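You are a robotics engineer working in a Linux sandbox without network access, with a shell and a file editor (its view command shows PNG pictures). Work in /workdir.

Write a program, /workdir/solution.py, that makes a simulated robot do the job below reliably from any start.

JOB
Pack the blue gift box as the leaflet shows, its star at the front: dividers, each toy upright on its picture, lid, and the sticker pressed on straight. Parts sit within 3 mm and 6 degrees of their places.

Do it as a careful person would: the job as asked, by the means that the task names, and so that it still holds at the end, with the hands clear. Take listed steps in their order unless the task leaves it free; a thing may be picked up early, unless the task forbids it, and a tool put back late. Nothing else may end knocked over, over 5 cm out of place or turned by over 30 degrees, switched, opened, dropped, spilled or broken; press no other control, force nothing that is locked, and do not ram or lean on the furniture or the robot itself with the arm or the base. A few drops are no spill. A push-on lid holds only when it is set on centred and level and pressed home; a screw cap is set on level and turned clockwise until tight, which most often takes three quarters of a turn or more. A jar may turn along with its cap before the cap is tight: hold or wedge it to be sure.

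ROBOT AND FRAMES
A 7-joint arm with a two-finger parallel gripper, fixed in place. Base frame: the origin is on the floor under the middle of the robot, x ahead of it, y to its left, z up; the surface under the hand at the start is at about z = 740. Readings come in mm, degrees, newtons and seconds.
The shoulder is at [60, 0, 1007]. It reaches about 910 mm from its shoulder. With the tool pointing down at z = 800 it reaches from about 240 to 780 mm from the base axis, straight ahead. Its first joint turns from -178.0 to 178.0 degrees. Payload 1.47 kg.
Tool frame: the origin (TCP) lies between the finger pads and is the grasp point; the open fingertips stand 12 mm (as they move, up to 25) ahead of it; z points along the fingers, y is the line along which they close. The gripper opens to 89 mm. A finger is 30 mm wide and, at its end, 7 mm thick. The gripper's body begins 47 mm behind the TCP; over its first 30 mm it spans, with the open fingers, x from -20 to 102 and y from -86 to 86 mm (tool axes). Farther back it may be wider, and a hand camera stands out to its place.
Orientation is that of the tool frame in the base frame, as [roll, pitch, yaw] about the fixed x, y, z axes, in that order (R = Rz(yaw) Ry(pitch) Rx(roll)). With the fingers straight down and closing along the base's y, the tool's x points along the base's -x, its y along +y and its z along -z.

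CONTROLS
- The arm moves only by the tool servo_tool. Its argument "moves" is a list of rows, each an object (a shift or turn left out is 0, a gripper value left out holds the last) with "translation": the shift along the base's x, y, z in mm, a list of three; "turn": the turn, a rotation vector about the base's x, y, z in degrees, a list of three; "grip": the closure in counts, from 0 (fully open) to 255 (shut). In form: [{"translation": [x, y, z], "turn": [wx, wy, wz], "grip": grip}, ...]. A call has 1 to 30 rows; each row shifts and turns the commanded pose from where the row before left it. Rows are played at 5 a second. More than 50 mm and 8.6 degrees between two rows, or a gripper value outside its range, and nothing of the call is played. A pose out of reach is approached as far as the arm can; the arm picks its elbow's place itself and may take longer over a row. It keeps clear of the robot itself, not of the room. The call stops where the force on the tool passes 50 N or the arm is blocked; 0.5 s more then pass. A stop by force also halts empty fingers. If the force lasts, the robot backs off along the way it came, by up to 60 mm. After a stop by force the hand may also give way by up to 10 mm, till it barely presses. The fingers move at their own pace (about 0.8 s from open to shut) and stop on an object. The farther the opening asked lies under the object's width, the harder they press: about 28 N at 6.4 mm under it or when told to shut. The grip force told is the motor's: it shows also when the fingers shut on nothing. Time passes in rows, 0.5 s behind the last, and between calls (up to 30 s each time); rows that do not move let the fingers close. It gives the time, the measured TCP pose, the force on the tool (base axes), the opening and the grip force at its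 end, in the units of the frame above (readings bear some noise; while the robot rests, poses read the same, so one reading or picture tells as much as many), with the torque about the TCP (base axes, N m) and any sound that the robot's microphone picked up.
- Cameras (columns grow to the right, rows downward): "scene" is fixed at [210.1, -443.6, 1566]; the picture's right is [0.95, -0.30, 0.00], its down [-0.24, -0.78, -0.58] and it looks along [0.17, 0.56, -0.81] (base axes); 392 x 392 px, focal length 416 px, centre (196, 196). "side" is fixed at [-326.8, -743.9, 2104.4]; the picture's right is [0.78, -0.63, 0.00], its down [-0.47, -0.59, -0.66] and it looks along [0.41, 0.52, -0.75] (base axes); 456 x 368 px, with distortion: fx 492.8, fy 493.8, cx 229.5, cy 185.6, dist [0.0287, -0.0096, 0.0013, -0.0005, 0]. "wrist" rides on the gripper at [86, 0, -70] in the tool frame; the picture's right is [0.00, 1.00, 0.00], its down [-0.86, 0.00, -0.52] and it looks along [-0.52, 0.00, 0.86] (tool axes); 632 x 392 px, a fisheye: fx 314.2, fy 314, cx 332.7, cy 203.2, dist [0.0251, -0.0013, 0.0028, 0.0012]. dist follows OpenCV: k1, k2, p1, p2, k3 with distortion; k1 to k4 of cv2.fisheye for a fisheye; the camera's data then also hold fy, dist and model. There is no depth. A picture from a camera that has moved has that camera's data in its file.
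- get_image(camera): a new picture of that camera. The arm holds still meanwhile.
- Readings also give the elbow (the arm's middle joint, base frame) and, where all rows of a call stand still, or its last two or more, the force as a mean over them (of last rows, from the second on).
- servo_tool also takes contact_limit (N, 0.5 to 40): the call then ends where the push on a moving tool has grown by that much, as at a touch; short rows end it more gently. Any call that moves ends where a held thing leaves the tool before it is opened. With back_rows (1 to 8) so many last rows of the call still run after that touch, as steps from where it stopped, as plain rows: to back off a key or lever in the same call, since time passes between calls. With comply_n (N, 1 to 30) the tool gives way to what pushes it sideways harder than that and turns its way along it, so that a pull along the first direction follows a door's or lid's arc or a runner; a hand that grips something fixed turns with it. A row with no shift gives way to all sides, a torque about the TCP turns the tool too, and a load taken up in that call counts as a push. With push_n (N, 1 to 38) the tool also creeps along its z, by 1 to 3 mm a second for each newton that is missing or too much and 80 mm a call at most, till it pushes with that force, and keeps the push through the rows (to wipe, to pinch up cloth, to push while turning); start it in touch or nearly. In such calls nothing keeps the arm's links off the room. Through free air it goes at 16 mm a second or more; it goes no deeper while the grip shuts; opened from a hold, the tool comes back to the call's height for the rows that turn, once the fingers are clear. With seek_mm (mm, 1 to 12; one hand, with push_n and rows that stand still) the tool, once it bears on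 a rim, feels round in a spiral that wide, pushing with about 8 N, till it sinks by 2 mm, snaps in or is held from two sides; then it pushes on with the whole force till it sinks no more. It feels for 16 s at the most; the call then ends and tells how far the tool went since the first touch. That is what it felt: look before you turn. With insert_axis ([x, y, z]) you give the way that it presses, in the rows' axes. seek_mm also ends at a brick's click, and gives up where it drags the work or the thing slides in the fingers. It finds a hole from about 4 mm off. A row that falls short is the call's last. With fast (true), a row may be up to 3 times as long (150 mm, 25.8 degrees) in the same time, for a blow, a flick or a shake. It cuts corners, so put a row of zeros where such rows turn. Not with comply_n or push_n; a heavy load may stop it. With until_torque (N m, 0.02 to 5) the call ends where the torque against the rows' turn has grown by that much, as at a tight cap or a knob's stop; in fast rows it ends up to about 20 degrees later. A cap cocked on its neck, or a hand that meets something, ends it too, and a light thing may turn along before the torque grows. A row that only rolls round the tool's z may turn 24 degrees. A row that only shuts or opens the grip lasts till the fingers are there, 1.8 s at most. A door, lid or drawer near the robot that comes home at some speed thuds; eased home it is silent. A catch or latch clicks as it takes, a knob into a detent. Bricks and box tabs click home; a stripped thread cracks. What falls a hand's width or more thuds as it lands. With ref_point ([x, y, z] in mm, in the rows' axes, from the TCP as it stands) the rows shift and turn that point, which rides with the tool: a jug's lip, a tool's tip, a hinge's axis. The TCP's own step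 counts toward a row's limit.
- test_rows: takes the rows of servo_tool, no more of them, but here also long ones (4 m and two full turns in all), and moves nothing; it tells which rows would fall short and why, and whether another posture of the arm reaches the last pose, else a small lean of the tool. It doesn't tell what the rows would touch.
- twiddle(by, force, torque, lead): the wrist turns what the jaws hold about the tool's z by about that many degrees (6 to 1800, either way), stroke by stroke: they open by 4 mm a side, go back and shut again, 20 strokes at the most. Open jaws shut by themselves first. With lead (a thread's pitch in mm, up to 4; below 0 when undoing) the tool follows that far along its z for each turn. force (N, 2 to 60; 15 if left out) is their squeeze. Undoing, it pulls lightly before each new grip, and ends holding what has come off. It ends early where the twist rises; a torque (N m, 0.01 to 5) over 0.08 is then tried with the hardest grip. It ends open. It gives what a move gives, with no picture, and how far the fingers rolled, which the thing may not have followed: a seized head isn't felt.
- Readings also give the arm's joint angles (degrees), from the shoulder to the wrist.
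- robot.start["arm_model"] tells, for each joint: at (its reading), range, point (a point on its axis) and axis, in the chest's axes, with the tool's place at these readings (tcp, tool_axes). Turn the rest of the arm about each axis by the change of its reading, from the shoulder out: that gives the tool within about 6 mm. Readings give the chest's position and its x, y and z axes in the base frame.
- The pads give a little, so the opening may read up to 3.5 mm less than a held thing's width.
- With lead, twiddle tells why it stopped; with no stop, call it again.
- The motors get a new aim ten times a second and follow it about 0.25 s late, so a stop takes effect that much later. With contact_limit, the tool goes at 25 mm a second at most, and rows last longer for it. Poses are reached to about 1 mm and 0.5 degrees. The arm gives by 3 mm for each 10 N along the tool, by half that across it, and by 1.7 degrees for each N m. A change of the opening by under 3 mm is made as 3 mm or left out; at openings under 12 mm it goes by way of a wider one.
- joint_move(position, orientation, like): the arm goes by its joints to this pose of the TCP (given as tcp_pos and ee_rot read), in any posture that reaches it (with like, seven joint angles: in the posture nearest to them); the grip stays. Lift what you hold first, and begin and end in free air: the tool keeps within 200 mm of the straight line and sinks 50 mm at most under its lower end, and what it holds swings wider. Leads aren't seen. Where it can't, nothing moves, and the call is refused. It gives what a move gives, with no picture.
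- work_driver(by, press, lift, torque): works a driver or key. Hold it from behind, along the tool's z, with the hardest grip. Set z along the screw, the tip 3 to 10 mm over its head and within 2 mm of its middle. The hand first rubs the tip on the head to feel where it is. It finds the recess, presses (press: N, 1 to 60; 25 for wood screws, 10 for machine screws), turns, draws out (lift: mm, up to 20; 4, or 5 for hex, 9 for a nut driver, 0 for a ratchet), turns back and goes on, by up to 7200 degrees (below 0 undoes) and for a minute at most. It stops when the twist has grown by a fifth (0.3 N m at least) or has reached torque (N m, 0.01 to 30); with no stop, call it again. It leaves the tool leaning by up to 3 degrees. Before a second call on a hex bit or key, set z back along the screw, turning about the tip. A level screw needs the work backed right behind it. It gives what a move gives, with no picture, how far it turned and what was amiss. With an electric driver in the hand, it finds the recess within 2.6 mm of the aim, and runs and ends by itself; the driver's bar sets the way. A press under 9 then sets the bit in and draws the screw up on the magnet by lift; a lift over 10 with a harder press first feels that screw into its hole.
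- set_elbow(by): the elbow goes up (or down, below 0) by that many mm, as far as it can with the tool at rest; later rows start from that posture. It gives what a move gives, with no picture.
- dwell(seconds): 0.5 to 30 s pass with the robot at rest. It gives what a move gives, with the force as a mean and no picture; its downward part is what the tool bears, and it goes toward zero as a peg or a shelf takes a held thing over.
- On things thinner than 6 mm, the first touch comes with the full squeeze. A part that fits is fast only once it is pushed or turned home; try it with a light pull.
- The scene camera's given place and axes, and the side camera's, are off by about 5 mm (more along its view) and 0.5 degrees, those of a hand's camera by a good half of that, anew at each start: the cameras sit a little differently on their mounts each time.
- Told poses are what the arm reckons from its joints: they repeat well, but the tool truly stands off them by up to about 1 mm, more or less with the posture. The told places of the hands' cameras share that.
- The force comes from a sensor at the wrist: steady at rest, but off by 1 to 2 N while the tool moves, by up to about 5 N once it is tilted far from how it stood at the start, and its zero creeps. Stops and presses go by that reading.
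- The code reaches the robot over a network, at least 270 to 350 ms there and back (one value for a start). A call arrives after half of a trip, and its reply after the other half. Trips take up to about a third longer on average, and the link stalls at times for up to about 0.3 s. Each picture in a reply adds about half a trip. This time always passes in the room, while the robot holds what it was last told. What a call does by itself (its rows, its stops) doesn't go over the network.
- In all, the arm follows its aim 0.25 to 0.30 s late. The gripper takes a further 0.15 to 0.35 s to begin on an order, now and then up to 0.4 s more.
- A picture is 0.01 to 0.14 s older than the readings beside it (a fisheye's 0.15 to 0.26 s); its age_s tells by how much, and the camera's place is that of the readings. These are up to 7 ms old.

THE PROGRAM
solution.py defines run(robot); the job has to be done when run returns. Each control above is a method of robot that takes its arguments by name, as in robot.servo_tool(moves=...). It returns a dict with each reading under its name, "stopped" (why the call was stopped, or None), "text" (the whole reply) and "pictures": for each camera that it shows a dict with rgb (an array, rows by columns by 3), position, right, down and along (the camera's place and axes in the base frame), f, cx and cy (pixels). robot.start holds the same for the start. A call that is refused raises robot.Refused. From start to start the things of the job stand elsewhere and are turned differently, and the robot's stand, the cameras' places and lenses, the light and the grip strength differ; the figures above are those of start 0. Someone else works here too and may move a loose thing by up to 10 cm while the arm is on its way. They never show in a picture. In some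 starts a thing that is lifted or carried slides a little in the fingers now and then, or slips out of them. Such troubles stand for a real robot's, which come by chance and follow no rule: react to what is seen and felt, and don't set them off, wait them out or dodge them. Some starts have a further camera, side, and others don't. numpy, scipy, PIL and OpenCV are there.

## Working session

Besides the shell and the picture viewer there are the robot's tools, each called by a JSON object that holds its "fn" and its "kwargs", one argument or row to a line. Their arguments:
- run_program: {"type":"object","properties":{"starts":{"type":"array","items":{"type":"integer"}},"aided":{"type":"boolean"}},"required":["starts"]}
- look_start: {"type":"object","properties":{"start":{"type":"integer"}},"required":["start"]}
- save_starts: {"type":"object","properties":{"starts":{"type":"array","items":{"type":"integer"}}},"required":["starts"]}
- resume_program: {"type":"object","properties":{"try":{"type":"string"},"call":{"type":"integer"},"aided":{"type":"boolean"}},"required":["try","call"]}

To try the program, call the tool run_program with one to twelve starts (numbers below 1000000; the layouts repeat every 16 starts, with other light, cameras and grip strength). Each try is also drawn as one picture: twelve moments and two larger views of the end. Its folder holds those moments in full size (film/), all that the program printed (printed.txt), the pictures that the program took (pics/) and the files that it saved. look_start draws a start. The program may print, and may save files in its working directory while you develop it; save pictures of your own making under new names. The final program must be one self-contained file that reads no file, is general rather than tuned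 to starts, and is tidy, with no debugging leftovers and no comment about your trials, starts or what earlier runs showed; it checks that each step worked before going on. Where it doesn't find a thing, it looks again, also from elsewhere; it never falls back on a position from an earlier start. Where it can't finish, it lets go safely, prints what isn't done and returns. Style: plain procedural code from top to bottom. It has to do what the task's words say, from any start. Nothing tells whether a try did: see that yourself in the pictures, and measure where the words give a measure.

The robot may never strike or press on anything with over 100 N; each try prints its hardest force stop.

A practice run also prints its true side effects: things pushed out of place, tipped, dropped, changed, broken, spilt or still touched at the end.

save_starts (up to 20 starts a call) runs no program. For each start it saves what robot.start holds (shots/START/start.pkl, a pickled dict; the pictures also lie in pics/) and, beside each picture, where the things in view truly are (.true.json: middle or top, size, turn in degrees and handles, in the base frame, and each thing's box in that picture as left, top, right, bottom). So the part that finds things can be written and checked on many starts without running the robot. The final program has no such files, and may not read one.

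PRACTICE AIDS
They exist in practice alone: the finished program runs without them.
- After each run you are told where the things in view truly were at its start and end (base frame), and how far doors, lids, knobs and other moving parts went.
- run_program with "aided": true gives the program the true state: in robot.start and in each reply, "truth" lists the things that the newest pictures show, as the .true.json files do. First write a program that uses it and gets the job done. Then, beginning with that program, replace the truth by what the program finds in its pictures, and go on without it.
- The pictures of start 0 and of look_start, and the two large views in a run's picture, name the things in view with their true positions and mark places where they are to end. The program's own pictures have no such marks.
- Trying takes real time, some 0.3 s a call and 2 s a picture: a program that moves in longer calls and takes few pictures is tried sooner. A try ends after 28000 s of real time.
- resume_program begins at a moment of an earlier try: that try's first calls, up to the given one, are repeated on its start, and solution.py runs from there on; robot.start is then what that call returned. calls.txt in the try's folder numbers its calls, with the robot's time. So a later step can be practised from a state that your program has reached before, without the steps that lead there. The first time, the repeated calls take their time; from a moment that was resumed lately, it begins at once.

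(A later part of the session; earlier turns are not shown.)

{"fn": "run_program", "kwargs": {
  "starts": [289,282,293,296,297,298,299,300,301,302],
  "aided": true
}}

```text
start 289: the program ran to its end; ended at 282 s after 147 calls; force stops 0; side effects: none; picture: runs/073_start289/film.png
truly, at the start (base frame, mm): toy gift box middle [442.0, 187.0, 771.0], turned -75.0 degrees; long divider middle [303.0, 417.0, 763.0], turned -95.0 degrees; short divider middle [269.0, 420.0, 763.0], turned -95.0 degrees; long divider middle [370.0, 411.0, 763.0], turned -95.0 degrees; short divider middle [337.0, 414.0, 763.0], turned -95.0 degrees; wooden skittle middle [379.0, -6.0, 766.0], turned 26.0 degrees; wooden tree middle [453.0, -229.0, 766.0], turned 25.0 degrees; wooden rocket middle [211.0, 285.0, 766.0], turned -143.0 degrees; wooden bell middle [296.0, 58.0, 766.0], turned -89.0 degrees; wooden lighthouse middle [284.0, 258.0, 766.0], turned 53.0 degrees; wooden toadstool middle [248.0, 174.0, 766.0], turned 85.0 degrees; wooden drum middle [302.0, -101.0, 763.0], turned -166.0 degrees; wooden cupcake middle [375.0, -146.0, 766.0], turned 30.0 degrees; wooden tower middle [519.0, 23.0, 766.0], turned -21.0 degrees; ribboned lid middle [496.0, 420.0, 762.0], turned -89.0 degrees; gift sticker middle [478.0, -115.0, 816.0], turned -75.0 degrees
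truly, at the end (base frame, mm): toy gift box middle [445.0, 188.0, 771.0], turned -75.0 degrees; long divider middle [303.0, 417.0, 763.0], turned -95.0 degrees; short divider middle [269.0, 420.0, 763.0], turned -95.0 degrees; long divider middle [370.0, 411.0, 763.0], turned -95.0 degrees; short divider middle [337.0, 414.0, 763.0], turned -95.0 degrees; wooden skittle middle [379.0, -6.0, 766.0], turned 26.0 degrees; wooden tree middle [453.0, -229.0, 766.0], turned 25.0 degrees; wooden rocket middle [211.0, 285.0, 766.0], turned -143.0 degrees; wooden bell middle [296.0, 58.0, 766.0], turned -89.0 degrees; wooden lighthouse middle [284.0, 258.0, 766.0], turned 53.0 degrees; wooden toadstool middle [248.0, 174.0, 766.0], turned 85.0 degrees; wooden drum middle [302.0, -101.0, 763.0], turned -166.0 degrees; wooden cupcake middle [375.0, -146.0, 766.0], turned 30.0 degrees; wooden tower middle [519.0, 23.0, 766.0], turned -21.0 degrees; ribboned lid middle [445.0, 188.0, 806.0], turned -75.0 degrees; gift sticker middle [414.0, 124.0, 805.0], turned -75.0 degrees
toys  table 739.3
  press at [-0.6 -8.4  0. ]
sticker true [0.8 0.5] 0 [805.0, 806.0] lid [784.0, 829.0] flip 180 lays [[0.2, 0.1], [1.0, 0.2], [0.9, 0.0]]
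cpu 36 pics 22

start 282: the program ran to its end; ended at 301 s after 141 calls; force stops 0; side effects: none; picture: runs/073_start282/film.png
truly, at the start (base frame, mm): toy gift box middle [327.0, 506.0, 771.0], turned 53.0 degrees; long divider middle [2.0, 618.0, 763.0], turned -55.0 degrees; short divider middle [-25.0, 598.0, 763.0], turned -55.0 degrees; long divider middle [58.0, 657.0, 763.0], turned -55.0 degrees; short divider middle [30.0, 637.0, 763.0], turned -55.0 degrees; wooden skittle middle [455.0, 76.0, 766.0], turned 45.0 degrees; wooden tree middle [571.0, 207.0, 766.0], turned -154.0 degrees; wooden rocket middle [460.0, 415.0, 766.0], turned -117.0 degrees; wooden bell middle [403.0, 314.0, 766.0], turned -69.0 degrees; wooden lighthouse middle [483.0, 352.0, 766.0], turned 127.0 degrees; wooden toadstool middle [274.0, 340.0, 766.0], turned -173.0 degrees; wooden drum middle [108.0, 407.0, 763.0], turned -103.0 degrees; wooden cupcake middle [330.0, 266.0, 766.0], turned -22.0 degrees; wooden tower middle [436.0, 247.0, 766.0], turned -173.0 degrees; ribboned lid middle [150.0, 739.0, 762.0], turned -45.0 degrees; gift sticker middle [596.0, 446.0, 816.0], turned -66.0 degrees
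truly, at the end (base frame, mm): toy gift box middle [331.0, 512.0, 771.0], turned 54.0 degrees; long divider middle [2.0, 618.0, 763.0], turned -55.0 degrees; short divider middle [-25.0, 598.0, 763.0], turned -55.0 degrees; long divider middle [58.0, 657.0, 763.0], turned -55.0 degrees; short divider middle [30.0, 637.0, 763.0], turned -55.0 degrees; wooden skittle middle [455.0, 76.0, 766.0], turned 45.0 degrees; wooden tree middle [571.0, 207.0, 766.0], turned -154.0 degrees; wooden rocket middle [460.0, 415.0, 766.0], turned -117.0 degrees; wooden bell middle [403.0, 314.0, 766.0], turned -69.0 degrees; wooden lighthouse middle [483.0, 352.0, 766.0], turned 127.0 degrees; wooden toadstool middle [274.0, 340.0, 766.0], turned -173.0 degrees; wooden drum middle [108.0, 407.0, 763.0], turned -103.0 degrees; wooden cupcake middle [330.0, 266.0, 766.0], turned -22.0 degrees; wooden tower middle [436.0, 247.0, 766.0], turned -173.0 degrees; ribboned lid middle [331.0, 512.0, 806.0], turned -126.0 degrees; gift sticker middle [399.0, 528.0, 805.0], turned 54.0 degrees
toys  table 739.5
  press at [-2.1 -8.5  0.2]
sticker true [-0.   1.5] 0 [805.0, 806.0] lid [784.0, 829.0] flip 180 lays [[2.9, 0.3], [0.4, 0.8], [0.2, 1.7], [0.3, 1.7]]
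cpu 37 pics 23

start 293: the program ran to its end; ended at 342 s after 175 calls; force stops 0; side effects: none; picture: runs/073_start293/film.png
truly, at the start (base frame, mm): toy gift box middle [467.0, 298.0, 771.0], turned 27.0 degrees; long divider middle [336.0, 545.0, 763.0], turned -82.0 degrees; short divider middle [303.0, 541.0, 763.0], turned -82.0 degrees; long divider middle [404.0, 555.0, 763.0], turned -82.0 degrees; short divider middle [370.0, 550.0, 763.0], turned -82.0 degrees; wooden skittle middle [311.0, 49.0, 766.0], turned -20.0 degrees; wooden tree middle [563.0, 131.0, 766.0], turned 25.0 degrees; wooden rocket middle [424.0, -237.0, 766.0], turned 57.0 degrees; wooden bell middle [440.0, -128.0, 766.0], turned 49.0 degrees; wooden lighthouse middle [408.0, -48.0, 766.0], turned -63.0 degrees; wooden toadstool middle [353.0, -79.0, 766.0], turned 5.0 degrees; wooden drum middle [401.0, 49.0, 763.0], turned 157.0 degrees; wooden cupcake middle [302.0, 319.0, 766.0], turned 172.0 degrees; wooden tower middle [611.0, -121.0, 766.0], turned -111.0 degrees; ribboned lid middle [550.0, 531.0, 762.0], turned 85.0 degrees; gift sticker middle [509.0, 1.0, 816.0], turned -77.0 degrees
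truly, at the end (base frame, mm): toy gift box middle [408.0, 234.0, 771.0], turned 28.0 degrees; long divider middle [336.0, 545.0, 763.0], turned -82.0 degrees; short divider middle [303.0, 541.0, 763.0], turned -82.0 degrees; long divider middle [404.0, 555.0, 763.0], turned -82.0 degrees; short divider middle [370.0, 550.0, 763.0], turned -82.0 degrees; wooden skittle middle [311.0, 49.0, 766.0], turned -20.0 degrees; wooden tree middle [563.0, 131.0, 766.0], turned 25.0 degrees; wooden rocket middle [424.0, -237.0, 766.0], turned 57.0 degrees; wooden bell middle [440.0, -128.0, 766.0], turned 49.0 degrees; wooden lighthouse middle [408.0, -48.0, 766.0], turned -63.0 degrees; wooden toadstool middle [353.0, -79.0, 766.0], turned 5.0 degrees; wooden drum middle [401.0, 49.0, 763.0], turned 157.0 degrees; wooden cupcake middle [302.0, 319.0, 766.0], turned 172.0 degrees; wooden tower middle [611.0, -121.0, 766.0], turned -111.0 degrees; ribboned lid middle [408.0, 234.0, 806.0], turned 29.0 degrees; gift sticker middle [476.0, 219.0, 805.0], turned 29.0 degrees
toys  table 740.0
  press at [ 0.7 -8.8 -0.3]
sticker true [-0.6  1.1] 0 [805.0, 806.0] lid [784.0, 829.0] flip 180 lays [[-0.4, 0.9], [-0.1, 1.6], [-0.3, 1.6]]
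cpu 39 pics 35

start 296: the program ran to its end; ended at 289 s after 155 calls; force stops 0; side effects: none; picture: runs/073_start296/film.png
truly, at the start (base frame, mm): toy gift box middle [502.0, 278.0, 771.0], turned -96.0 degrees; long divider middle [330.0, 536.0, 763.0], turned -82.0 degrees; short divider middle [296.0, 531.0, 763.0], turned -82.0 degrees; long divider middle [397.0, 546.0, 763.0], turned -82.0 degrees; short divider middle [363.0, 541.0, 763.0], turned -82.0 degrees; wooden skittle middle [600.0, 86.0, 766.0], turned -174.0 degrees; wooden tree middle [313.0, 152.0, 766.0], turned 140.0 degrees; wooden rocket middle [316.0, 354.0, 766.0], turned -98.0 degrees; wooden bell middle [395.0, 46.0, 766.0], turned 126.0 degrees; wooden lighthouse middle [490.0, -126.0, 766.0], turned 26.0 degrees; wooden toadstool middle [308.0, 216.0, 766.0], turned -3.0 degrees; wooden drum middle [351.0, -74.0, 763.0], turned 168.0 degrees; wooden cupcake middle [348.0, -203.0, 766.0], turned -98.0 degrees; wooden tower middle [506.0, 94.0, 766.0], turned 84.0 degrees; ribboned lid middle [530.0, 542.0, 762.0], turned -92.0 degrees; gift sticker middle [593.0, -28.0, 816.0], turned -97.0 degrees
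truly, at the end (base frame, mm): toy gift box middle [504.0, 279.0, 771.0], turned -96.0 degrees; long divider middle [330.0, 536.0, 763.0], turned -82.0 degrees; short divider middle [296.0, 531.0, 763.0], turned -82.0 degrees; long divider middle [397.0, 546.0, 763.0], turned -82.0 degrees; short divider middle [363.0, 541.0, 763.0], turned -82.0 degrees; wooden skittle middle [600.0, 86.0, 766.0], turned -174.0 degrees; wooden tree middle [313.0, 152.0, 766.0], turned 140.0 degrees; wooden rocket middle [316.0, 354.0, 766.0], turned -98.0 degrees; wooden bell middle [395.0, 46.0, 766.0], turned 126.0 degrees; wooden lighthouse middle [490.0, -126.0, 766.0], turned 26.0 degrees; wooden toadstool middle [308.0, 216.0, 766.0], turned -3.0 degrees; wooden drum middle [351.0, -74.0, 763.0], turned 168.0 degrees; wooden cupcake middle [348.0, -203.0, 766.0], turned -98.0 degrees; wooden tower middle [506.0, 94.0, 766.0], turned 84.0 degrees; ribboned lid middle [505.0, 279.0, 806.0], turned -96.0 degrees; gift sticker middle [454.0, 232.0, 805.0], turned -96.0 degrees
toys  table 739.4
  press at [-1.9 -7.2 -0.1]
sticker true [-1.1  1. ] 0 [805.0, 806.0] lid [784.0, 829.0] flip 0 lays [[-1.2, 1.0], [-1.1, 0.9], [-1.1, 0.9], [-1.1, 0.9], [-0.9, 1.6], [-0.9, 1.5]]
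cpu 36 pics 25

start 297: the program ran to its end; ended at 296 s after 146 calls; force stops 0; side effects: none; picture: runs/073_start297/film.png
truly, at the start (base frame, mm): toy gift box middle [493.0, 156.0, 771.0], turned -84.0 degrees; long divider middle [333.0, 382.0, 763.0], turned -91.0 degrees; short divider middle [299.0, 382.0, 763.0], turned -91.0 degrees; long divider middle [401.0, 380.0, 763.0], turned -91.0 degrees; short divider middle [367.0, 381.0, 763.0], turned -91.0 degrees; wooden skittle middle [318.0, -296.0, 766.0], turned 100.0 degrees; wooden tree middle [405.0, -73.0, 766.0], turned -84.0 degrees; wooden rocket middle [362.0, 242.0, 766.0], turned 109.0 degrees; wooden bell middle [313.0, 169.0, 766.0], turned 150.0 degrees; wooden lighthouse middle [592.0, 294.0, 766.0], turned 68.0 degrees; wooden toadstool middle [491.0, -67.0, 766.0], turned 15.0 degrees; wooden drum middle [585.0, -16.0, 763.0], turned 92.0 degrees; wooden cupcake middle [356.0, 13.0, 766.0], turned 94.0 degrees; wooden tower middle [296.0, -158.0, 766.0], turned -62.0 degrees; ribboned lid middle [520.0, 432.0, 762.0], turned 92.0 degrees; gift sticker middle [538.0, -145.0, 816.0], turned -82.0 degrees
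truly, at the end (base frame, mm): toy gift box middle [494.0, 157.0, 771.0], turned -84.0 degrees; long divider middle [333.0, 382.0, 763.0], turned -91.0 degrees; short divider middle [299.0, 382.0, 763.0], turned -91.0 degrees; long divider middle [401.0, 380.0, 763.0], turned -91.0 degrees; short divider middle [367.0, 381.0, 763.0], turned -91.0 degrees; wooden skittle middle [318.0, -296.0, 766.0], turned 100.0 degrees; wooden tree middle [405.0, -73.0, 766.0], turned -84.0 degrees; wooden rocket middle [362.0, 242.0, 766.0], turned 109.0 degrees; wooden bell middle [313.0, 169.0, 766.0], turned 150.0 degrees; wooden lighthouse middle [592.0, 294.0, 766.0], turned 68.0 degrees; wooden toadstool middle [491.0, -67.0, 766.0], turned 15.0 degrees; wooden drum middle [585.0, -16.0, 763.0], turned 92.0 degrees; wooden cupcake middle [356.0, 13.0, 766.0], turned 94.0 degrees; wooden tower middle [296.0, -158.0, 766.0], turned -62.0 degrees; ribboned lid middle [494.0, 157.0, 806.0], turned 96.0 degrees; gift sticker middle [454.0, 98.0, 805.0], turned -84.0 degrees
toys  table 739.7
  press at [ 1.  -9.  -0.3]
sticker true [1.5 1. ] 0 [805.0, 806.0] lid [784.0, 829.0] flip 180 lays [[-0.0, -0.4], [0.9, 0.5], [1.0, 0.6]]
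cpu 36 pics 22

start 298: the program ran to its end; ended at 291 s after 141 calls; force stops 0; side effects: none; picture: runs/073_start298/film.png
truly, at the start (base frame, mm): toy gift box middle [327.0, 506.0, 771.0], turned 53.0 degrees; long divider middle [2.0, 618.0, 763.0], turned -55.0 degrees; short divider middle [-25.0, 598.0, 763.0], turned -55.0 degrees; long divider middle [58.0, 657.0, 763.0], turned -55.0 degrees; short divider middle [30.0, 637.0, 763.0], turned -55.0 degrees; wooden skittle middle [455.0, 76.0, 766.0], turned 45.0 degrees; wooden tree middle [571.0, 207.0, 766.0], turned -154.0 degrees; wooden rocket middle [460.0, 415.0, 766.0], turned -117.0 degrees; wooden bell middle [403.0, 314.0, 766.0], turned -69.0 degrees; wooden lighthouse middle [483.0, 352.0, 766.0], turned 127.0 degrees; wooden toadstool middle [274.0, 340.0, 766.0], turned -173.0 degrees; wooden drum middle [108.0, 407.0, 763.0], turned -103.0 degrees; wooden cupcake middle [330.0, 266.0, 766.0], turned -22.0 degrees; wooden tower middle [436.0, 247.0, 766.0], turned -173.0 degrees; ribboned lid middle [150.0, 739.0, 762.0], turned -45.0 degrees; gift sticker middle [596.0, 446.0, 816.0], turned -66.0 degrees
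truly, at the end (base frame, mm): toy gift box middle [330.0, 508.0, 771.0], turned 54.0 degrees; long divider middle [2.0, 618.0, 763.0], turned -55.0 degrees; short divider middle [-25.0, 598.0, 763.0], turned -55.0 degrees; long divider middle [58.0, 657.0, 763.0], turned -55.0 degrees; short divider middle [30.0, 637.0, 763.0], turned -55.0 degrees; wooden skittle middle [455.0, 76.0, 766.0], turned 45.0 degrees; wooden tree middle [571.0, 207.0, 766.0], turned -154.0 degrees; wooden rocket middle [460.0, 415.0, 766.0], turned -117.0 degrees; wooden bell middle [403.0, 314.0, 766.0], turned -69.0 degrees; wooden lighthouse middle [483.0, 352.0, 766.0], turned 127.0 degrees; wooden toadstool middle [274.0, 340.0, 766.0], turned -173.0 degrees; wooden drum middle [108.0, 407.0, 763.0], turned -103.0 degrees; wooden cupcake middle [330.0, 266.0, 766.0], turned -22.0 degrees; wooden tower middle [436.0, 247.0, 766.0], turned -173.0 degrees; ribboned lid middle [330.0, 508.0, 806.0], turned -126.0 degrees; gift sticker middle [398.0, 524.0, 805.0], turned 54.0 degrees
toys  table 740.4
  press at [ 0.3 -7.6 -0.2]
sticker true [-0.1  1.3] 0 [805.0, 806.0] lid [784.0, 829.0] flip 180 lays [[1.3, -0.4], [0.1, -0.5], [0.3, 1.5], [0.3, 1.7]]
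cpu 36 pics 23

start 299: the program ran to its end; ended at 268 s after 138 calls; force stops 0; side effects: none; picture: runs/073_start299/film.png
truly, at the start (base frame, mm): toy gift box middle [270.0, 491.0, 771.0], turned 59.0 degrees; long divider middle [-12.0, 574.0, 763.0], turned -46.0 degrees; short divider middle [-37.0, 550.0, 763.0], turned -46.0 degrees; long divider middle [37.0, 620.0, 763.0], turned -46.0 degrees; short divider middle [12.0, 597.0, 763.0], turned -46.0 degrees; wooden skittle middle [142.0, 405.0, 766.0], turned 48.0 degrees; wooden tree middle [449.0, 295.0, 766.0], turned -93.0 degrees; wooden rocket middle [366.0, 199.0, 766.0], turned -135.0 degrees; wooden bell middle [446.0, 49.0, 766.0], turned 159.0 degrees; wooden lighthouse middle [453.0, 396.0, 766.0], turned 23.0 degrees; wooden toadstool middle [191.0, 339.0, 766.0], turned 101.0 degrees; wooden drum middle [350.0, 315.0, 763.0], turned -21.0 degrees; wooden cupcake middle [69.0, 471.0, 766.0], turned 167.0 degrees; wooden tower middle [540.0, 253.0, 766.0], turned -28.0 degrees; ribboned lid middle [155.0, 671.0, 762.0], turned -45.0 degrees; gift sticker middle [536.0, 325.0, 816.0], turned -50.0 degrees
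truly, at the end (base frame, mm): toy gift box middle [273.0, 494.0, 771.0], turned 59.0 degrees; long divider middle [-12.0, 574.0, 763.0], turned -46.0 degrees; short divider middle [-37.0, 550.0, 763.0], turned -46.0 degrees; long divider middle [37.0, 620.0, 763.0], turned -46.0 degrees; short divider middle [12.0, 597.0, 763.0], turned -46.0 degrees; wooden skittle middle [142.0, 405.0, 766.0], turned 48.0 degrees; wooden tree middle [449.0, 295.0, 766.0], turned -93.0 degrees; wooden rocket middle [366.0, 199.0, 766.0], turned -135.0 degrees; wooden bell middle [446.0, 49.0, 766.0], turned 159.0 degrees; wooden lighthouse middle [453.0, 396.0, 766.0], turned 23.0 degrees; wooden toadstool middle [191.0, 339.0, 766.0], turned 101.0 degrees; wooden drum middle [350.0, 315.0, 763.0], turned -21.0 degrees; wooden cupcake middle [69.0, 471.0, 766.0], turned 167.0 degrees; wooden tower middle [540.0, 253.0, 766.0], turned -28.0 degrees; ribboned lid middle [273.0, 494.0, 806.0], turned -121.0 degrees; gift sticker middle [340.0, 516.0, 805.0], turned 60.0 degrees
toys  table 739.7
  press at [ -0.5 -10.    0.1]
sticker true [0.3 0.9] 1 [805.0, 806.0] lid [784.0, 829.0] flip 180 lays [[-0.4, 0.5], [0.7, 0.9], [0.7, 0.8]]
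cpu 37 pics 22

start 300: the program ran to its end; ended at 294 s after 148 calls; force stops 0; side effects: none; picture: runs/073_start300/film.png
truly, at the start (base frame, mm): toy gift box middle [455.0, 254.0, 771.0], turned -87.0 degrees; long divider middle [330.0, 476.0, 763.0], turned -95.0 degrees; short divider middle [296.0, 479.0, 763.0], turned -95.0 degrees; long divider middle [398.0, 471.0, 763.0], turned -95.0 degrees; short divider middle [364.0, 474.0, 763.0], turned -95.0 degrees; wooden skittle middle [296.0, 222.0, 766.0], turned -65.0 degrees; wooden tree middle [527.0, 67.0, 766.0], turned -86.0 degrees; wooden rocket middle [475.0, -137.0, 766.0], turned -123.0 degrees; wooden bell middle [322.0, 75.0, 766.0], turned 166.0 degrees; wooden lighthouse middle [589.0, 155.0, 766.0], turned 119.0 degrees; wooden toadstool middle [411.0, -205.0, 766.0], turned -98.0 degrees; wooden drum middle [389.0, 31.0, 763.0], turned 142.0 degrees; wooden cupcake middle [302.0, 163.0, 766.0], turned -158.0 degrees; wooden tower middle [447.0, -56.0, 766.0], turned 99.0 degrees; ribboned lid middle [535.0, 493.0, 762.0], turned 99.0 degrees; gift sticker middle [582.0, -81.0, 816.0], turned -122.0 degrees
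truly, at the end (base frame, mm): toy gift box middle [455.0, 254.0, 771.0], turned -87.0 degrees; long divider middle [330.0, 476.0, 763.0], turned -95.0 degrees; short divider middle [296.0, 479.0, 763.0], turned -95.0 degrees; long divider middle [398.0, 471.0, 763.0], turned -95.0 degrees; short divider middle [364.0, 474.0, 763.0], turned -95.0 degrees; wooden skittle middle [296.0, 222.0, 766.0], turned -65.0 degrees; wooden tree middle [527.0, 67.0, 766.0], turned -86.0 degrees; wooden rocket middle [475.0, -137.0, 766.0], turned -123.0 degrees; wooden bell middle [322.0, 75.0, 766.0], turned 166.0 degrees; wooden lighthouse middle [589.0, 155.0, 766.0], turned 119.0 degrees; wooden toadstool middle [411.0, -205.0, 766.0], turned -98.0 degrees; wooden drum middle [389.0, 31.0, 763.0], turned 142.0 degrees; wooden cupcake middle [302.0, 163.0, 766.0], turned -158.0 degrees; wooden tower middle [447.0, -56.0, 766.0], turned 99.0 degrees; ribboned lid middle [455.0, 254.0, 806.0], turned 93.0 degrees; gift sticker middle [411.0, 198.0, 805.0], turned -87.0 degrees
toys  table 740.0
  press at [-0.6 -8.4  4. ]
sticker true [0.9 0.4] 0 [805.0, 806.0] lid [784.0, 829.0] flip 0 lays [[1.6, -1.1], [0.2, -0.9], [1.0, 0.3], [1.0, 0.3]]
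cpu 37 pics 23

start 301: the program ran to its end; ended at 289 s after 139 calls; force stops 0; side effects: none; picture: runs/073_start301/film.png
truly, at the start (base frame, mm): toy gift box middle [286.0, 537.0, 771.0], turned 44.0 degrees; long divider middle [33.0, 543.0, 763.0], turned -43.0 degrees; short divider middle [10.0, 518.0, 763.0], turned -43.0 degrees; long divider middle [79.0, 593.0, 763.0], turned -43.0 degrees; short divider middle [56.0, 568.0, 763.0], turned -43.0 degrees; wooden skittle middle [358.0, 306.0, 766.0], turned -52.0 degrees; wooden tree middle [538.0, 307.0, 766.0], turned -19.0 degrees; wooden rocket middle [269.0, 336.0, 766.0], turned -1.0 degrees; wooden bell middle [470.0, 278.0, 766.0], turned -95.0 degrees; wooden lighthouse middle [222.0, 635.0, 766.0], turned 43.0 degrees; wooden toadstool middle [299.0, 216.0, 766.0], turned -40.0 degrees; wooden drum middle [95.0, 436.0, 763.0], turned -35.0 degrees; wooden cupcake middle [473.0, 182.0, 766.0], turned 99.0 degrees; wooden tower middle [383.0, 450.0, 766.0], turned -86.0 degrees; ribboned lid middle [112.0, 735.0, 762.0], turned -43.0 degrees; gift sticker middle [540.0, 411.0, 816.0], turned -30.0 degrees
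truly, at the end (base frame, mm): toy gift box middle [288.0, 541.0, 771.0], turned 44.0 degrees; long divider middle [33.0, 543.0, 763.0], turned -43.0 degrees; short divider middle [10.0, 518.0, 763.0], turned -43.0 degrees; long divider middle [79.0, 593.0, 763.0], turned -43.0 degrees; short divider middle [56.0, 568.0, 763.0], turned -43.0 degrees; wooden skittle middle [358.0, 306.0, 766.0], turned -52.0 degrees; wooden tree middle [538.0, 307.0, 766.0], turned -19.0 degrees; wooden rocket middle [269.0, 336.0, 766.0], turned -1.0 degrees; wooden bell middle [470.0, 278.0, 766.0], turned -95.0 degrees; wooden lighthouse middle [222.0, 635.0, 766.0], turned 43.0 degrees; wooden toadstool middle [299.0, 216.0, 766.0], turned -40.0 degrees; wooden drum middle [95.0, 436.0, 763.0], turned -35.0 degrees; wooden cupcake middle [473.0, 182.0, 766.0], turned 99.0 degrees; wooden tower middle [383.0, 450.0, 766.0], turned -86.0 degrees; ribboned lid middle [288.0, 541.0, 806.0], turned -135.0 degrees; gift sticker middle [358.0, 545.0, 805.0], turned 45.0 degrees
toys  table 740.0
  press at [-2.  -8.9  0. ]
sticker true [-0.5  0.5] 0 [805.0, 806.0] lid [784.0, 829.0] flip 180 lays [[0.8, -1.0], [-0.3, 0.0], [-0.1, 0.1]]
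cpu 36 pics 22

start 302: the program ran to its end; ended at 329 s after 163 calls; force stops 0; side effects: none; picture: runs/073_start302/film.png
truly, at the start (base frame, mm): toy gift box middle [298.0, 489.0, 771.0], turned -41.0 degrees; long divider middle [55.0, 587.0, 763.0], turned -32.0 degrees; short divider middle [37.0, 558.0, 763.0], turned -32.0 degrees; long divider middle [92.0, 645.0, 763.0], turned -32.0 degrees; short divider middle [74.0, 616.0, 763.0], turned -32.0 degrees; wooden skittle middle [422.0, 397.0, 766.0], turned -39.0 degrees; wooden tree middle [459.0, 341.0, 766.0], turned 148.0 degrees; wooden rocket middle [509.0, 492.0, 766.0], turned 171.0 degrees; wooden bell middle [391.0, 183.0, 766.0], turned -98.0 degrees; wooden lighthouse middle [237.0, 621.0, 766.0], turned 168.0 degrees; wooden toadstool middle [351.0, 327.0, 766.0], turned 36.0 degrees; wooden drum middle [561.0, 178.0, 763.0], turned -159.0 degrees; wooden cupcake middle [440.0, 547.0, 766.0], turned 68.0 degrees; wooden tower middle [201.0, 388.0, 766.0], turned 18.0 degrees; ribboned lid middle [171.0, 744.0, 762.0], turned -45.0 degrees; gift sticker middle [567.0, 399.0, 816.0], turned -68.0 degrees
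truly, at the end (base frame, mm): toy gift box middle [299.0, 492.0, 771.0], turned -41.0 degrees; long divider middle [55.0, 587.0, 763.0], turned -32.0 degrees; short divider middle [37.0, 558.0, 763.0], turned -32.0 degrees; long divider middle [92.0, 645.0, 763.0], turned -32.0 degrees; short divider middle [74.0, 616.0, 763.0], turned -32.0 degrees; wooden skittle middle [422.0, 397.0, 766.0], turned -39.0 degrees; wooden tree middle [459.0, 341.0, 766.0], turned 148.0 degrees; wooden rocket middle [509.0, 492.0, 766.0], turned 171.0 degrees; wooden bell middle [391.0, 183.0, 766.0], turned -98.0 degrees; wooden lighthouse middle [237.0, 621.0, 766.0], turned 168.0 degrees; wooden toadstool middle [351.0, 327.0, 766.0], turned 36.0 degrees; wooden drum middle [561.0, 178.0, 763.0], turned -159.0 degrees; wooden cupcake middle [440.0, 547.0, 766.0], turned 68.0 degrees; wooden tower middle [201.0, 388.0, 766.0], turned 18.0 degrees; ribboned lid middle [299.0, 492.0, 806.0], turned -41.0 degrees; gift sticker middle [309.0, 423.0, 805.0], turned -41.0 degrees
toys  table 739.7
  press at [-0.1 -8.4  4.8]
sticker true [-0.6  1. ] 0 [805.0, 806.0] lid [784.0, 829.0] flip 0 lays [[-0.5, -0.3], [-0.2, 0.6], [-0.2, 0.6]]
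cpu 40 pics 28
```

```bash
cd /workdir; awk '/lead_to_place/{f=1} f' runs/073_start296/log.txt | sed -E 's/ q \[[^]]*\]//; s/ +/ /g; s/\[ /[/g' | cut -c1-165 | head -20; grep -B3 -m1 lead_to_place runs/073_start296/log.txt | cut -c1-150
```

```text
#92 p019 lead_to_place<lay_sticker HELD gift sticker [-0.6 13.6 33.7] tilt 46 w 0.4
 refit box [503.1 277.4 739.4] [0. 0. -96.] d [-0.1 0. 0. ] q 0.87 TRUE [502.0, 277.0, 771.0] -96.0 tilt 0
 refit free end [479.7 227.7 804.9] [4.1 -0. -95.9] d [-1.2 1. 0. ] q 0.93 TRUE [462.0, 229.0, 825.0] -96.0 tilt 46
 #93 190s move<lead_to_place<lay_sticker [442.9, 231.5, 855.8] F [0.1, 0.2, -0.5] w 0.4
#94 p020 lead_to_place<lay_sticker HELD gift sticker [-0.5 13.6 33.7] tilt 47 w 0.4
 refit box [503.2 277.4 739.4] [0. 0. -96.] d [-0.1 0.1 0. ] q 0.89 TRUE [502.0, 277.0, 771.0] -96.0 tilt 0
 refit free end [479.8 227.7 804.9] [4.2 -0. -95.9] d [-1.1 0.9 0. ] q 0.97 TRUE [462.0, 229.0, 825.0] -96.0 tilt 47
 #95 191s move<lead_to_place<lay_sticker [442.9, 231.5, 855.8] F [0.0, 0.3, -0.7] w 0.4
#96 p021 lead_to_place<lay_sticker HELD gift sticker [-0.5 13.6 33.7] tilt 47 w 0.4
 refit box [503.2 277.4 739.4] [0. 0. -96.] d [-0. -0. 0.] q 0.87 TRUE [502.0, 277.0, 771.0] -96.0 tilt 0
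 refit free end [479.7 227.7 804.9] [3.8 -0. -95.9] d [-1.1 0.9 0. ] q 0.97 TRUE [462.0, 229.0, 825.0] -96.0 tilt 47
 #97 193s move<lead_to_place<lay_sticker [442.9, 231.5, 855.8] F [0.2, 0.2, -0.6] w 0.4
#98 p022 lead_to_place<lay_sticker HELD gift sticker [-0.5 13.6 33.7] tilt 47 w 0.4
 refit box [503.2 277.4 739.4] [0. 0. -96.] d [-0. 0. 0.] q 0.89 TRUE [502.0, 277.0, 771.0] -96.0 tilt 0
 refit free end [479.8 227.7 804.9] [3.7 -0. -95.9] d [-1.1 0.9 0. ] q 0.93 TRUE [462.0, 229.0, 825.0] -96.0 tilt 47
 #99 194s move<lead_to_place<lay_sticker [442.9, 231.5, 855.8] F [0.1, 0.1, -0.5] w 0.4
 #100 197s lay_sticker [442.1, 231.4, 835.9] F [-0.2, -0.5, -0.1] w 0.4
 #101 199s grip<lay_sticker [442.0, 231.4, 835.9] F [0.0, 0.0, 0.1] w 12.7
 #102 202s move<lift<lift [444.0, 232.2, 830.2] F [0.1, -0.1, 0.9] w 12.7 STOP 12: the force on the tool changed b
 #103 204s grip<open_to<let_go [442.3, 231.4, 830.2] F [-0.2, 0.1, -0.3] w 50.1
    refit box [503.  277.2 739.4] [  0.   0. -96.] d [-0.1  0.5  0. ] q 0.95 TRUE [502.0, 277.0, 771.0] -96.0 tilt 0
 #90 183s move<lay_sticker [466.9, 228.7, 880.4] F [0.2, 0.1, -0.5] w 0.4 q [-21, 2, 53, 133, -12, 38, -43]
 #91 188s lay_sticker [442.9, 231.6, 855.8] F [0.1, 0.1, -0.7] w 0.4 q [-20, 1, 53, 138, -13, 33, -40]
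#92 p019 lead_to_place<lay_sticker HELD gift sticker [-0.6 13.6 33.7] tilt 46 w 0.4
```

```bash
cd /workdir; cat mk.sh; ls src dev | head -100; grep -n "28\.3" src/*.py; grep -n "def lead_to_place" -A40 src/e_steps.py
```

```text
#!/bin/bash
cd /workdir; cat src/{a_head,b_vision,c_find,c_loose,d_move,e_plan,e_steps,f_mend,f_main}.py "$@" > solution.py; python3 -m py_compile solution.py; wc -l solution.py
dev:
c1.py
c2.py
c3.py
cal.pkl
cal0.npy
cal0.py
cand0.pkl
cand1.pkl
cases.pkl
cases.py
d.txt
dbg.py
drop.py
e1.py
e2.py
e3.py
ed.py
f1.py
f2.py
f3.py
f4.py
f5.py
f6.py
fk.py
judge.py
k1.py
k2.py
k3.py
lg.sh
lib.py
m.py
m1.py
m2.py
m3.py
mkres.py
mkres2.py
mo.py
o0.txt
o1.txt
only_fallen.py
over.pkl
pp.py
probe.py
pv.py
rel1.py
rel2.py
rel3.py
rel4.py
res.py
seen.pkl
show.sh
stop_toys.py
t1.py
t10.py
t11.py
t12.py
t13.py
t14.py
t15.py
t16.py
t17.py
t18.py
t19.py
t2.py
t20.py
t21.py
t22.py
t23.py
t24.py
t25.py
t26.py
t27.py
t28.py
t29.py
t3.py
t30.py
t31.py
t32.py
t33.py
t34.py
t4.py
t40.py
t41.py
t42.py
t43.py
t44.py
t45.py
t46.py
t47.py
t48.py
t49.py
t5.py
t50.py
t51.py
t52.py
t53.py
t54.py
t55.py
t56.py
src/e_steps.py:430:    return [pinch(frame, 28.3 - 18.7 * np.cos(slopes).sum() - 8.5 * np.sin(lean), 8.5 + 18.7 * np.sin(slopes).sum(),
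434:def lead_to_place(robot):
435-    """Slides the sticker sideways to its place while only its free edge touches. Gives the frame to lay it in."""
436-    for _ in range(4):
437-        view = look(robot)
438-        require(box_stayed(view), 'the box would not stay in place')
439-        place = sticker_place(W['seen']['box'])
440-        seen = refit(view, 'free end', nudged(place, 28 * np.eye(6)[1]), (6, 6, 0, 15, 0, 1), 24)
441-        require(seen, 'the sticker does not bend onto the lid')
442-        miss, hand = inward(place, [seen[0], ARM['pose'][0]])[:, 0]
443-        frame = outward(place, (hand - miss, 0, 0)), place[1]
444-        if abs(miss) < 1:
445-            break
446-        move(robot, rolling_out(frame)[3], 1, contact_limit=3)
447-    return frame
448-
449-
450-def lay_sticker(robot):
451-    """Rolls the sticker out on the lid. One finger presses it on before the other comes off its glue."""
452-    if not LOAD:
453-        peel_sticker(robot)
454-    keep_box(locate(robot, 'box', lambda box: raised(rolling_out(sticker_place(box))[0], 35), 0)[0])
455-    path = rolling_out(sticker_place(W['seen']['box']))
456-    move(robot, raised(path[0], 6))
457-    follow(robot, path[:4], 2, contact_limit=3)
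458-    frame = lead_to_place(robot)
459-    follow(robot, rolling_out(frame)[4:], 2, contact_limit=3)
460-    LOAD.clear()
461-    grip(robot, 13)
462-    lift(robot, -18, 1, contact_limit=6)
463-    let_go(robot, 37)
464-
465-
466-def find_sticker(robot):
467-    """Looks down on the closed box. Gives the sticker's pose."""
468-    box, view = locate(robot, 'box', lambda guess: overhead(sticker_place(guess)[0], 220, -180, -15), 89)
469-    keep_box(box)
470-    sticker = refit(view, 'laid', sticker_place(box))
471-    require(sticker, 'the sticker is not on the lid')
472-    return sticker
473-
474-
```

```bash
cd /workdir; cat src/d_move.py; sed -n 360,500p src/e_steps.py; cat dev/judge.py
```

```text
# ---------------------------------------------------------------- moving

def pointing(yaw, pitch=0.0):
    """Tool axes with the fingers down and the camera looking toward yaw; pitch raises its gaze."""
    return about_z(yaw) @ turn([0, -pitch, 0]) @ np.diag([-1.0, 1.0, -1.0])


def polar(angle, radius, height):
    return np.append(SHOULDER[:2], W['table'] + height) + about_z(angle)[:, 0] * radius


def camera_at(place, height, axes):
    """The tool pose that has the camera at a height straight above a place."""
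    return np.append(place[:2], W['table'] + height) - axes @ (CAMERA[0] + W['mount'][:3]), axes


def overhead(place, height, offset, pitch):
    """A tool pose from which the camera gazes at a place; offset is its yaw against the bearing."""
    axes = pointing(bearing(place) + offset, pitch)
    gaze = axes @ CAMERA[1][:, 2]
    return camera_at(place + gaze * (height - 30) / gaze[2], height, axes)


def tips_at(place, axes, width):
    """The tool pose that has the fingertips at a place."""
    return place - tip_reach(width) * axes[:, 2], axes


def roll(pose):
    """About what the last joint reads at a tool pose."""
    return wrap(bearing(pose[0]) - heading(pose[1][:, 1]) - 90)


def easy_yaw(place, yaw):
    """Of yaw and its opposite, the one that keeps the last joint nearer its middle."""
    return yaw + 180 * (abs(roll((place, pointing(yaw)))) > 90)


def stretch(pose):
    """How far the wrist is from the shoulder at a tool pose."""
    along = pose[1][:, 2]
    flange = pose[0] - 247 * along - SHOULDER
    return np.linalg.norm(flange - 76 * unit(flange - along * (flange @ along)))


def reachable(pose):
    """The pose, drawn in toward the robot as far as the arm needs."""
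    while stretch(pose) > 638:
        pose = pose[0] - 3 * about_z(bearing(pose[0]))[:, 0], pose[1]
    return pose


def note(reply, asked=None):
    """Keeps the readings and the pose that the arm is commanded to, and notices a lost load. True where nothing stopped."""
    pose = np.array(reply['tcp_pos'], float), Rotation.from_euler('xyz', reply['ee_rot'], True).as_matrix()
    arrived = asked and not reply['stopped'] and np.less(apart(pose, asked), (2.5, 1.5)).all()
    ARM.update(pose=pose, aim=asked if arrived else pose, width=reply['width'])
    if LOAD and (ARM['width'] < LOAD['narrowest'] or 'left the tool' in str(reply['stopped'])):
        kind = LOAD['kind']
        W['seen'][kind] = upright(*outward(pose, LOAD['held'][0])[:2], 26)
        W['fallen'].add(kind)
        LOAD.clear()
        raise Trouble(f'the {kind} slipped out of the fingers')
    return not reply['stopped']


def follow(robot, poses, step, **limits):
    """Goes through the poses on straight lines, step mm to a row. True where nothing stopped the tool."""
    rows = []
    for start, end in zip([ARM['aim']] + poses, poses):
        shift = end[0] - start[0]
        spin = Rotation.from_matrix(end[1] @ start[1].T).as_rotvec(degrees=True)
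        count = int(max(np.linalg.norm(shift) / step, np.linalg.norm(spin) / 8)) + 1
        rows += [{'translation': (shift / count).tolist(), 'turn': (spin / count).tolist()}] * count
    return all(note(robot.servo_tool(moves=rows[k:k + 30], **limits), poses[-1]) for k in range(0, len(rows), 30))


def move(robot, pose, step=45.0, **limits):
    return follow(robot, [pose], step, **limits)


def lift(robot, height, step=45.0, **limits):
    return move(robot, reachable(raised(ARM['aim'], height)), step, **limits)


def grip(robot, opening):
    counts = np.interp(opening, [0, 6.1, 10.7, 22.1, 32.8, 44.1, 66.8, 88.8], [255, 240, 224, 192, 160, 128, 64, 0])
    note(robot.servo_tool(moves=[{'grip': round(float(counts))}]), ARM['aim'])


def open_to(robot, opening):
    """Sets the opening of fingers that hold nothing."""
    if not LOAD and abs(ARM['width'] - opening) > 2:
        grip(robot, opening)


def swing(robot, pose):
    """Goes by the joints, on an arc about the robot, and ends with the elbow up."""
    sweep = bearing(pose[0]) - bearing(ARM['pose'][0])
    legs = int(abs(sweep) / 75) + 1
    for leg in range(1, legs + 1):
        back = sweep * (leg / legs - 1)
        radius = np.hypot(*(pose[0] - SHOULDER)[:2]) if leg == legs else 430
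        stop = polar(bearing(pose[0]) + back, radius, pose[0][2] - W['table']), about_z(back) @ pose[1]
        like = [bearing(stop[0]), 10, 0, 115, 0, 60, roll(stop)]
        angles = Rotation.from_matrix(stop[1]).as_euler('xyz', degrees=True)
        try:
            clear = note(robot.joint_move(position=stop[0].tolist(), orientation=angles.tolist(),
                                          like=[float(angle) for angle in like]), stop)
        except robot.Refused:
            clear = move(robot, stop)
        require(clear, 'the arm met something on its way')


def carry(robot, pose):
    """Takes the load straight across, at a calm pace, and turns it the way that the last joint allows."""
    start, level = ARM['aim'], max(ARM['aim'][0][2], pose[0][2])
    spin = bearing(pose[0]) - bearing(start[0]) - roll(pose) + roll(start)
    legs = [(start[0] + share * (pose[0] - start[0]), about_z(spin * (share - 1)) @ pose[1]) for share in (1 / 3, 2 / 3, 1)]
    path = [reachable(raised(stop, level - stop[0][2])) for stop in [start] + legs]
    require(follow(robot, path, 25), 'the arm met something on its way')


def travel(robot, pose):
    """Goes to a pose above the things on the table."""
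    distance, angle = apart(ARM['pose'], pose)
    if LOAD and (distance > 40 or angle > 20):
        carry(robot, pose)
    elif distance > 130 or angle > 45:
        level = W['table'] + 190
        if ARM['pose'][0][2] < level - 15:
            lift(robot, level - ARM['pose'][0][2])
        swing(robot, reachable(raised(pose, max(level - pose[0][2], 0))))
    require(move(robot, reachable(pose)), 'the arm met something on its way')
    require(not LOAD or apart(ARM['pose'], reachable(pose))[0] < 15, 'the arm fell short')


def look(robot):
    return make_view(robot.get_image(camera='wrist')['pictures']['wrist'], ARM['width'])


def look_from(robot, pose):
    travel(robot, pose)
    return look(robot)
def press_lid(robot):
    require(holds(robot, lid_seated), 'the lid is not right down')


def close_lid(robot):
    if 'lid' in W['fallen']:
        recover(robot, 'lid')
        for kind in W['cells']:
            persist(robot, pack_toy, kind)
    find_box(robot)
    pose, _ = locate(robot, 'lid', lambda guess: raised(lid_grasp(guess), 110), 36)
    W['seen']['lid'] = W['home']['lid'] = pose
    take(robot, 'lid', *from_above(pose[0], lid_grasp(pose)), 12)
    place = in_box(0, 0, 43, 0)
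    for aside in ((0, 0), (0, 0), (1, 1), (-1, -1), (1, -1), (-1, 1)):
        line_up(robot, place, 60)
        aim = goal(nudged(place, np.array([*aside, 0, 0, 0, 0])))
        move(robot, raised(aim, 30))
        height = sink(robot, aim)
        if height < 15:
            let_go(robot, 16)
            del W['seen']['lid']
            W['closed'] = True
            return
        lift(robot, 35 - height, 10)
    raise Trouble('the lid would not go on')


# ---------------------------------------------------------------- sticker

def pinch(frame, along, height, lean):
    """A tool pose with the fingertips over a frame's y axis, their faces across it, leaning to point along it."""
    return compose(frame, tips_at(np.array([0, along, height]), turn([lean, 0, 0]) @ pointing(W['flip']), 3))


def sticker_place(box):
    return compose(front_kept(box), (np.array([53, -47, 65.5]), np.eye(3)))


def over_feeder(sticker):
    """A stand above the sticker, with the hand that way round in which its last joint suits the feeder and the lid."""
    def strain(flip):
        at_feeder, at_lid = (abs(roll((pose[0], pose[1] @ pointing(flip))))
                             for pose in (sticker, sticker_place(W['seen']['box'])))
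        return max(at_feeder, at_lid - 30)

    W['flip'] = min((0, 180), key=strain)
    return pinch(sticker, -10, 85, 0)


def peel_sticker(robot):
    """Scoops the overhanging end up on one finger, pinches it and peels the sticker off its feeder."""
    sticker, _ = locate(robot, 'sticker', over_feeder, 32)
    W['seen']['sticker'] = sticker
    open_to(robot, 18)
    move(robot, pinch(sticker, -38, 40, 42))
    require(move(robot, pinch(sticker, -38, -2, 42), 5, contact_limit=8), 'the hand met something at the feeder')
    follow(robot, [pinch(sticker, -15.6, -2, 42), pinch(sticker, -13, 4, 42)], 2)
    grip(robot, 0)
    move(robot, pinch(sticker, -21, 36, 42), 3)
    move(robot, pinch(sticker, -21, 70, 42), 10)
    # At this lean the wrist may roll over; a move by the joints brings its usual posture back.
    swing(robot, pinch(sticker, -40, 140, 10))
    require(refit(look(robot), 'sticker', sticker, STANDING, 8) is None, 'the sticker stayed on its feeder')
    LOAD.update(kind='sticker', narrowest=-1, held=(42 * UP, np.eye(3)))


def rolling_out(frame):
    """Tool poses that lay the hanging sticker down while its free edge stays in place. The fingers end upright."""
    stages = np.radians([(80, 80, 10), (65, 70, 10), (45, 58, 10), (20, 41, 10), (0, 28, 5), (0, -5, 0)])
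    return [pinch(frame, 28.3 - 18.7 * np.cos(slopes).sum() - 8.5 * np.sin(lean), 8.5 + 18.7 * np.sin(slopes).sum(),
                  np.degrees(lean)) for *slopes, lean in stages]


def lead_to_place(robot):
    """Slides the sticker sideways to its place while only its free edge touches. Gives the frame to lay it in."""
    for _ in range(4):
        view = look(robot)
        require(box_stayed(view), 'the box would not stay in place')
        place = sticker_place(W['seen']['box'])
        seen = refit(view, 'free end', nudged(place, 28 * np.eye(6)[1]), (6, 6, 0, 15, 0, 1), 24)
        require(seen, 'the sticker does not bend onto the lid')
        miss, hand = inward(place, [seen[0], ARM['pose'][0]])[:, 0]
        frame = outward(place, (hand - miss, 0, 0)), place[1]
        if abs(miss) < 1:
            break
        move(robot, rolling_out(frame)[3], 1, contact_limit=3)
    return frame


def lay_sticker(robot):
    """Rolls the sticker out on the lid. One finger presses it on before the other comes off its glue."""
    if not LOAD:
        peel_sticker(robot)
    keep_box(locate(robot, 'box', lambda box: raised(rolling_out(sticker_place(box))[0], 35), 0)[0])
    path = rolling_out(sticker_place(W['seen']['box']))
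    move(robot, raised(path[0], 6))
    follow(robot, path[:4], 2, contact_limit=3)
    frame = lead_to_place(robot)
    follow(robot, rolling_out(frame)[4:], 2, contact_limit=3)
    LOAD.clear()
    grip(robot, 13)
    lift(robot, -18, 1, contact_limit=6)
    let_go(robot, 37)


def find_sticker(robot):
    """Looks down on the closed box. Gives the sticker's pose."""
    box, view = locate(robot, 'box', lambda guess: overhead(sticker_place(guess)[0], 220, -180, -15), 89)
    keep_box(box)
    sticker = refit(view, 'laid', sticker_place(box))
    require(sticker, 'the sticker is not on the lid')
    return sticker


def press_sticker(robot):
    """Presses the sticker on all over, and tries the lid once more."""
    before = find_sticker(robot)
    for spot in outward(before, grid((-7, 7), (20, 7, -7, -20))):
        require(abs(press(robot, spot, heading(before[1][:, 0]), 12, 25)) < 3, 'the sticker was not felt')
    press_lid(robot)
    after = find_sticker(robot)
    require(apart(before, after)[0] < 12, 'the box moved under the fingers')
    return np.less(apart(after, sticker_place(W['seen']['box'])), (3, 6)).all()
import sys,re,glob,json,pickle,numpy as np
np.set_printoptions(precision=1,suppress=True,linewidth=200)
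CELL=dict(zip('rocket tree skittle toadstool lighthouse bell tower cupcake drum'.split(),[(x,y) for y in (49.5,0,-49.5) for x in (55.5,0,-55.5)]))
for d in sorted(sum([glob.glob(f'/workdir/runs/{a}*') for a in sys.argv[1:]],[])):
    print(d, [f.split('/')[-1] for f in glob.glob(d+'/*') if not f.endswith('.pkl')]); break
```

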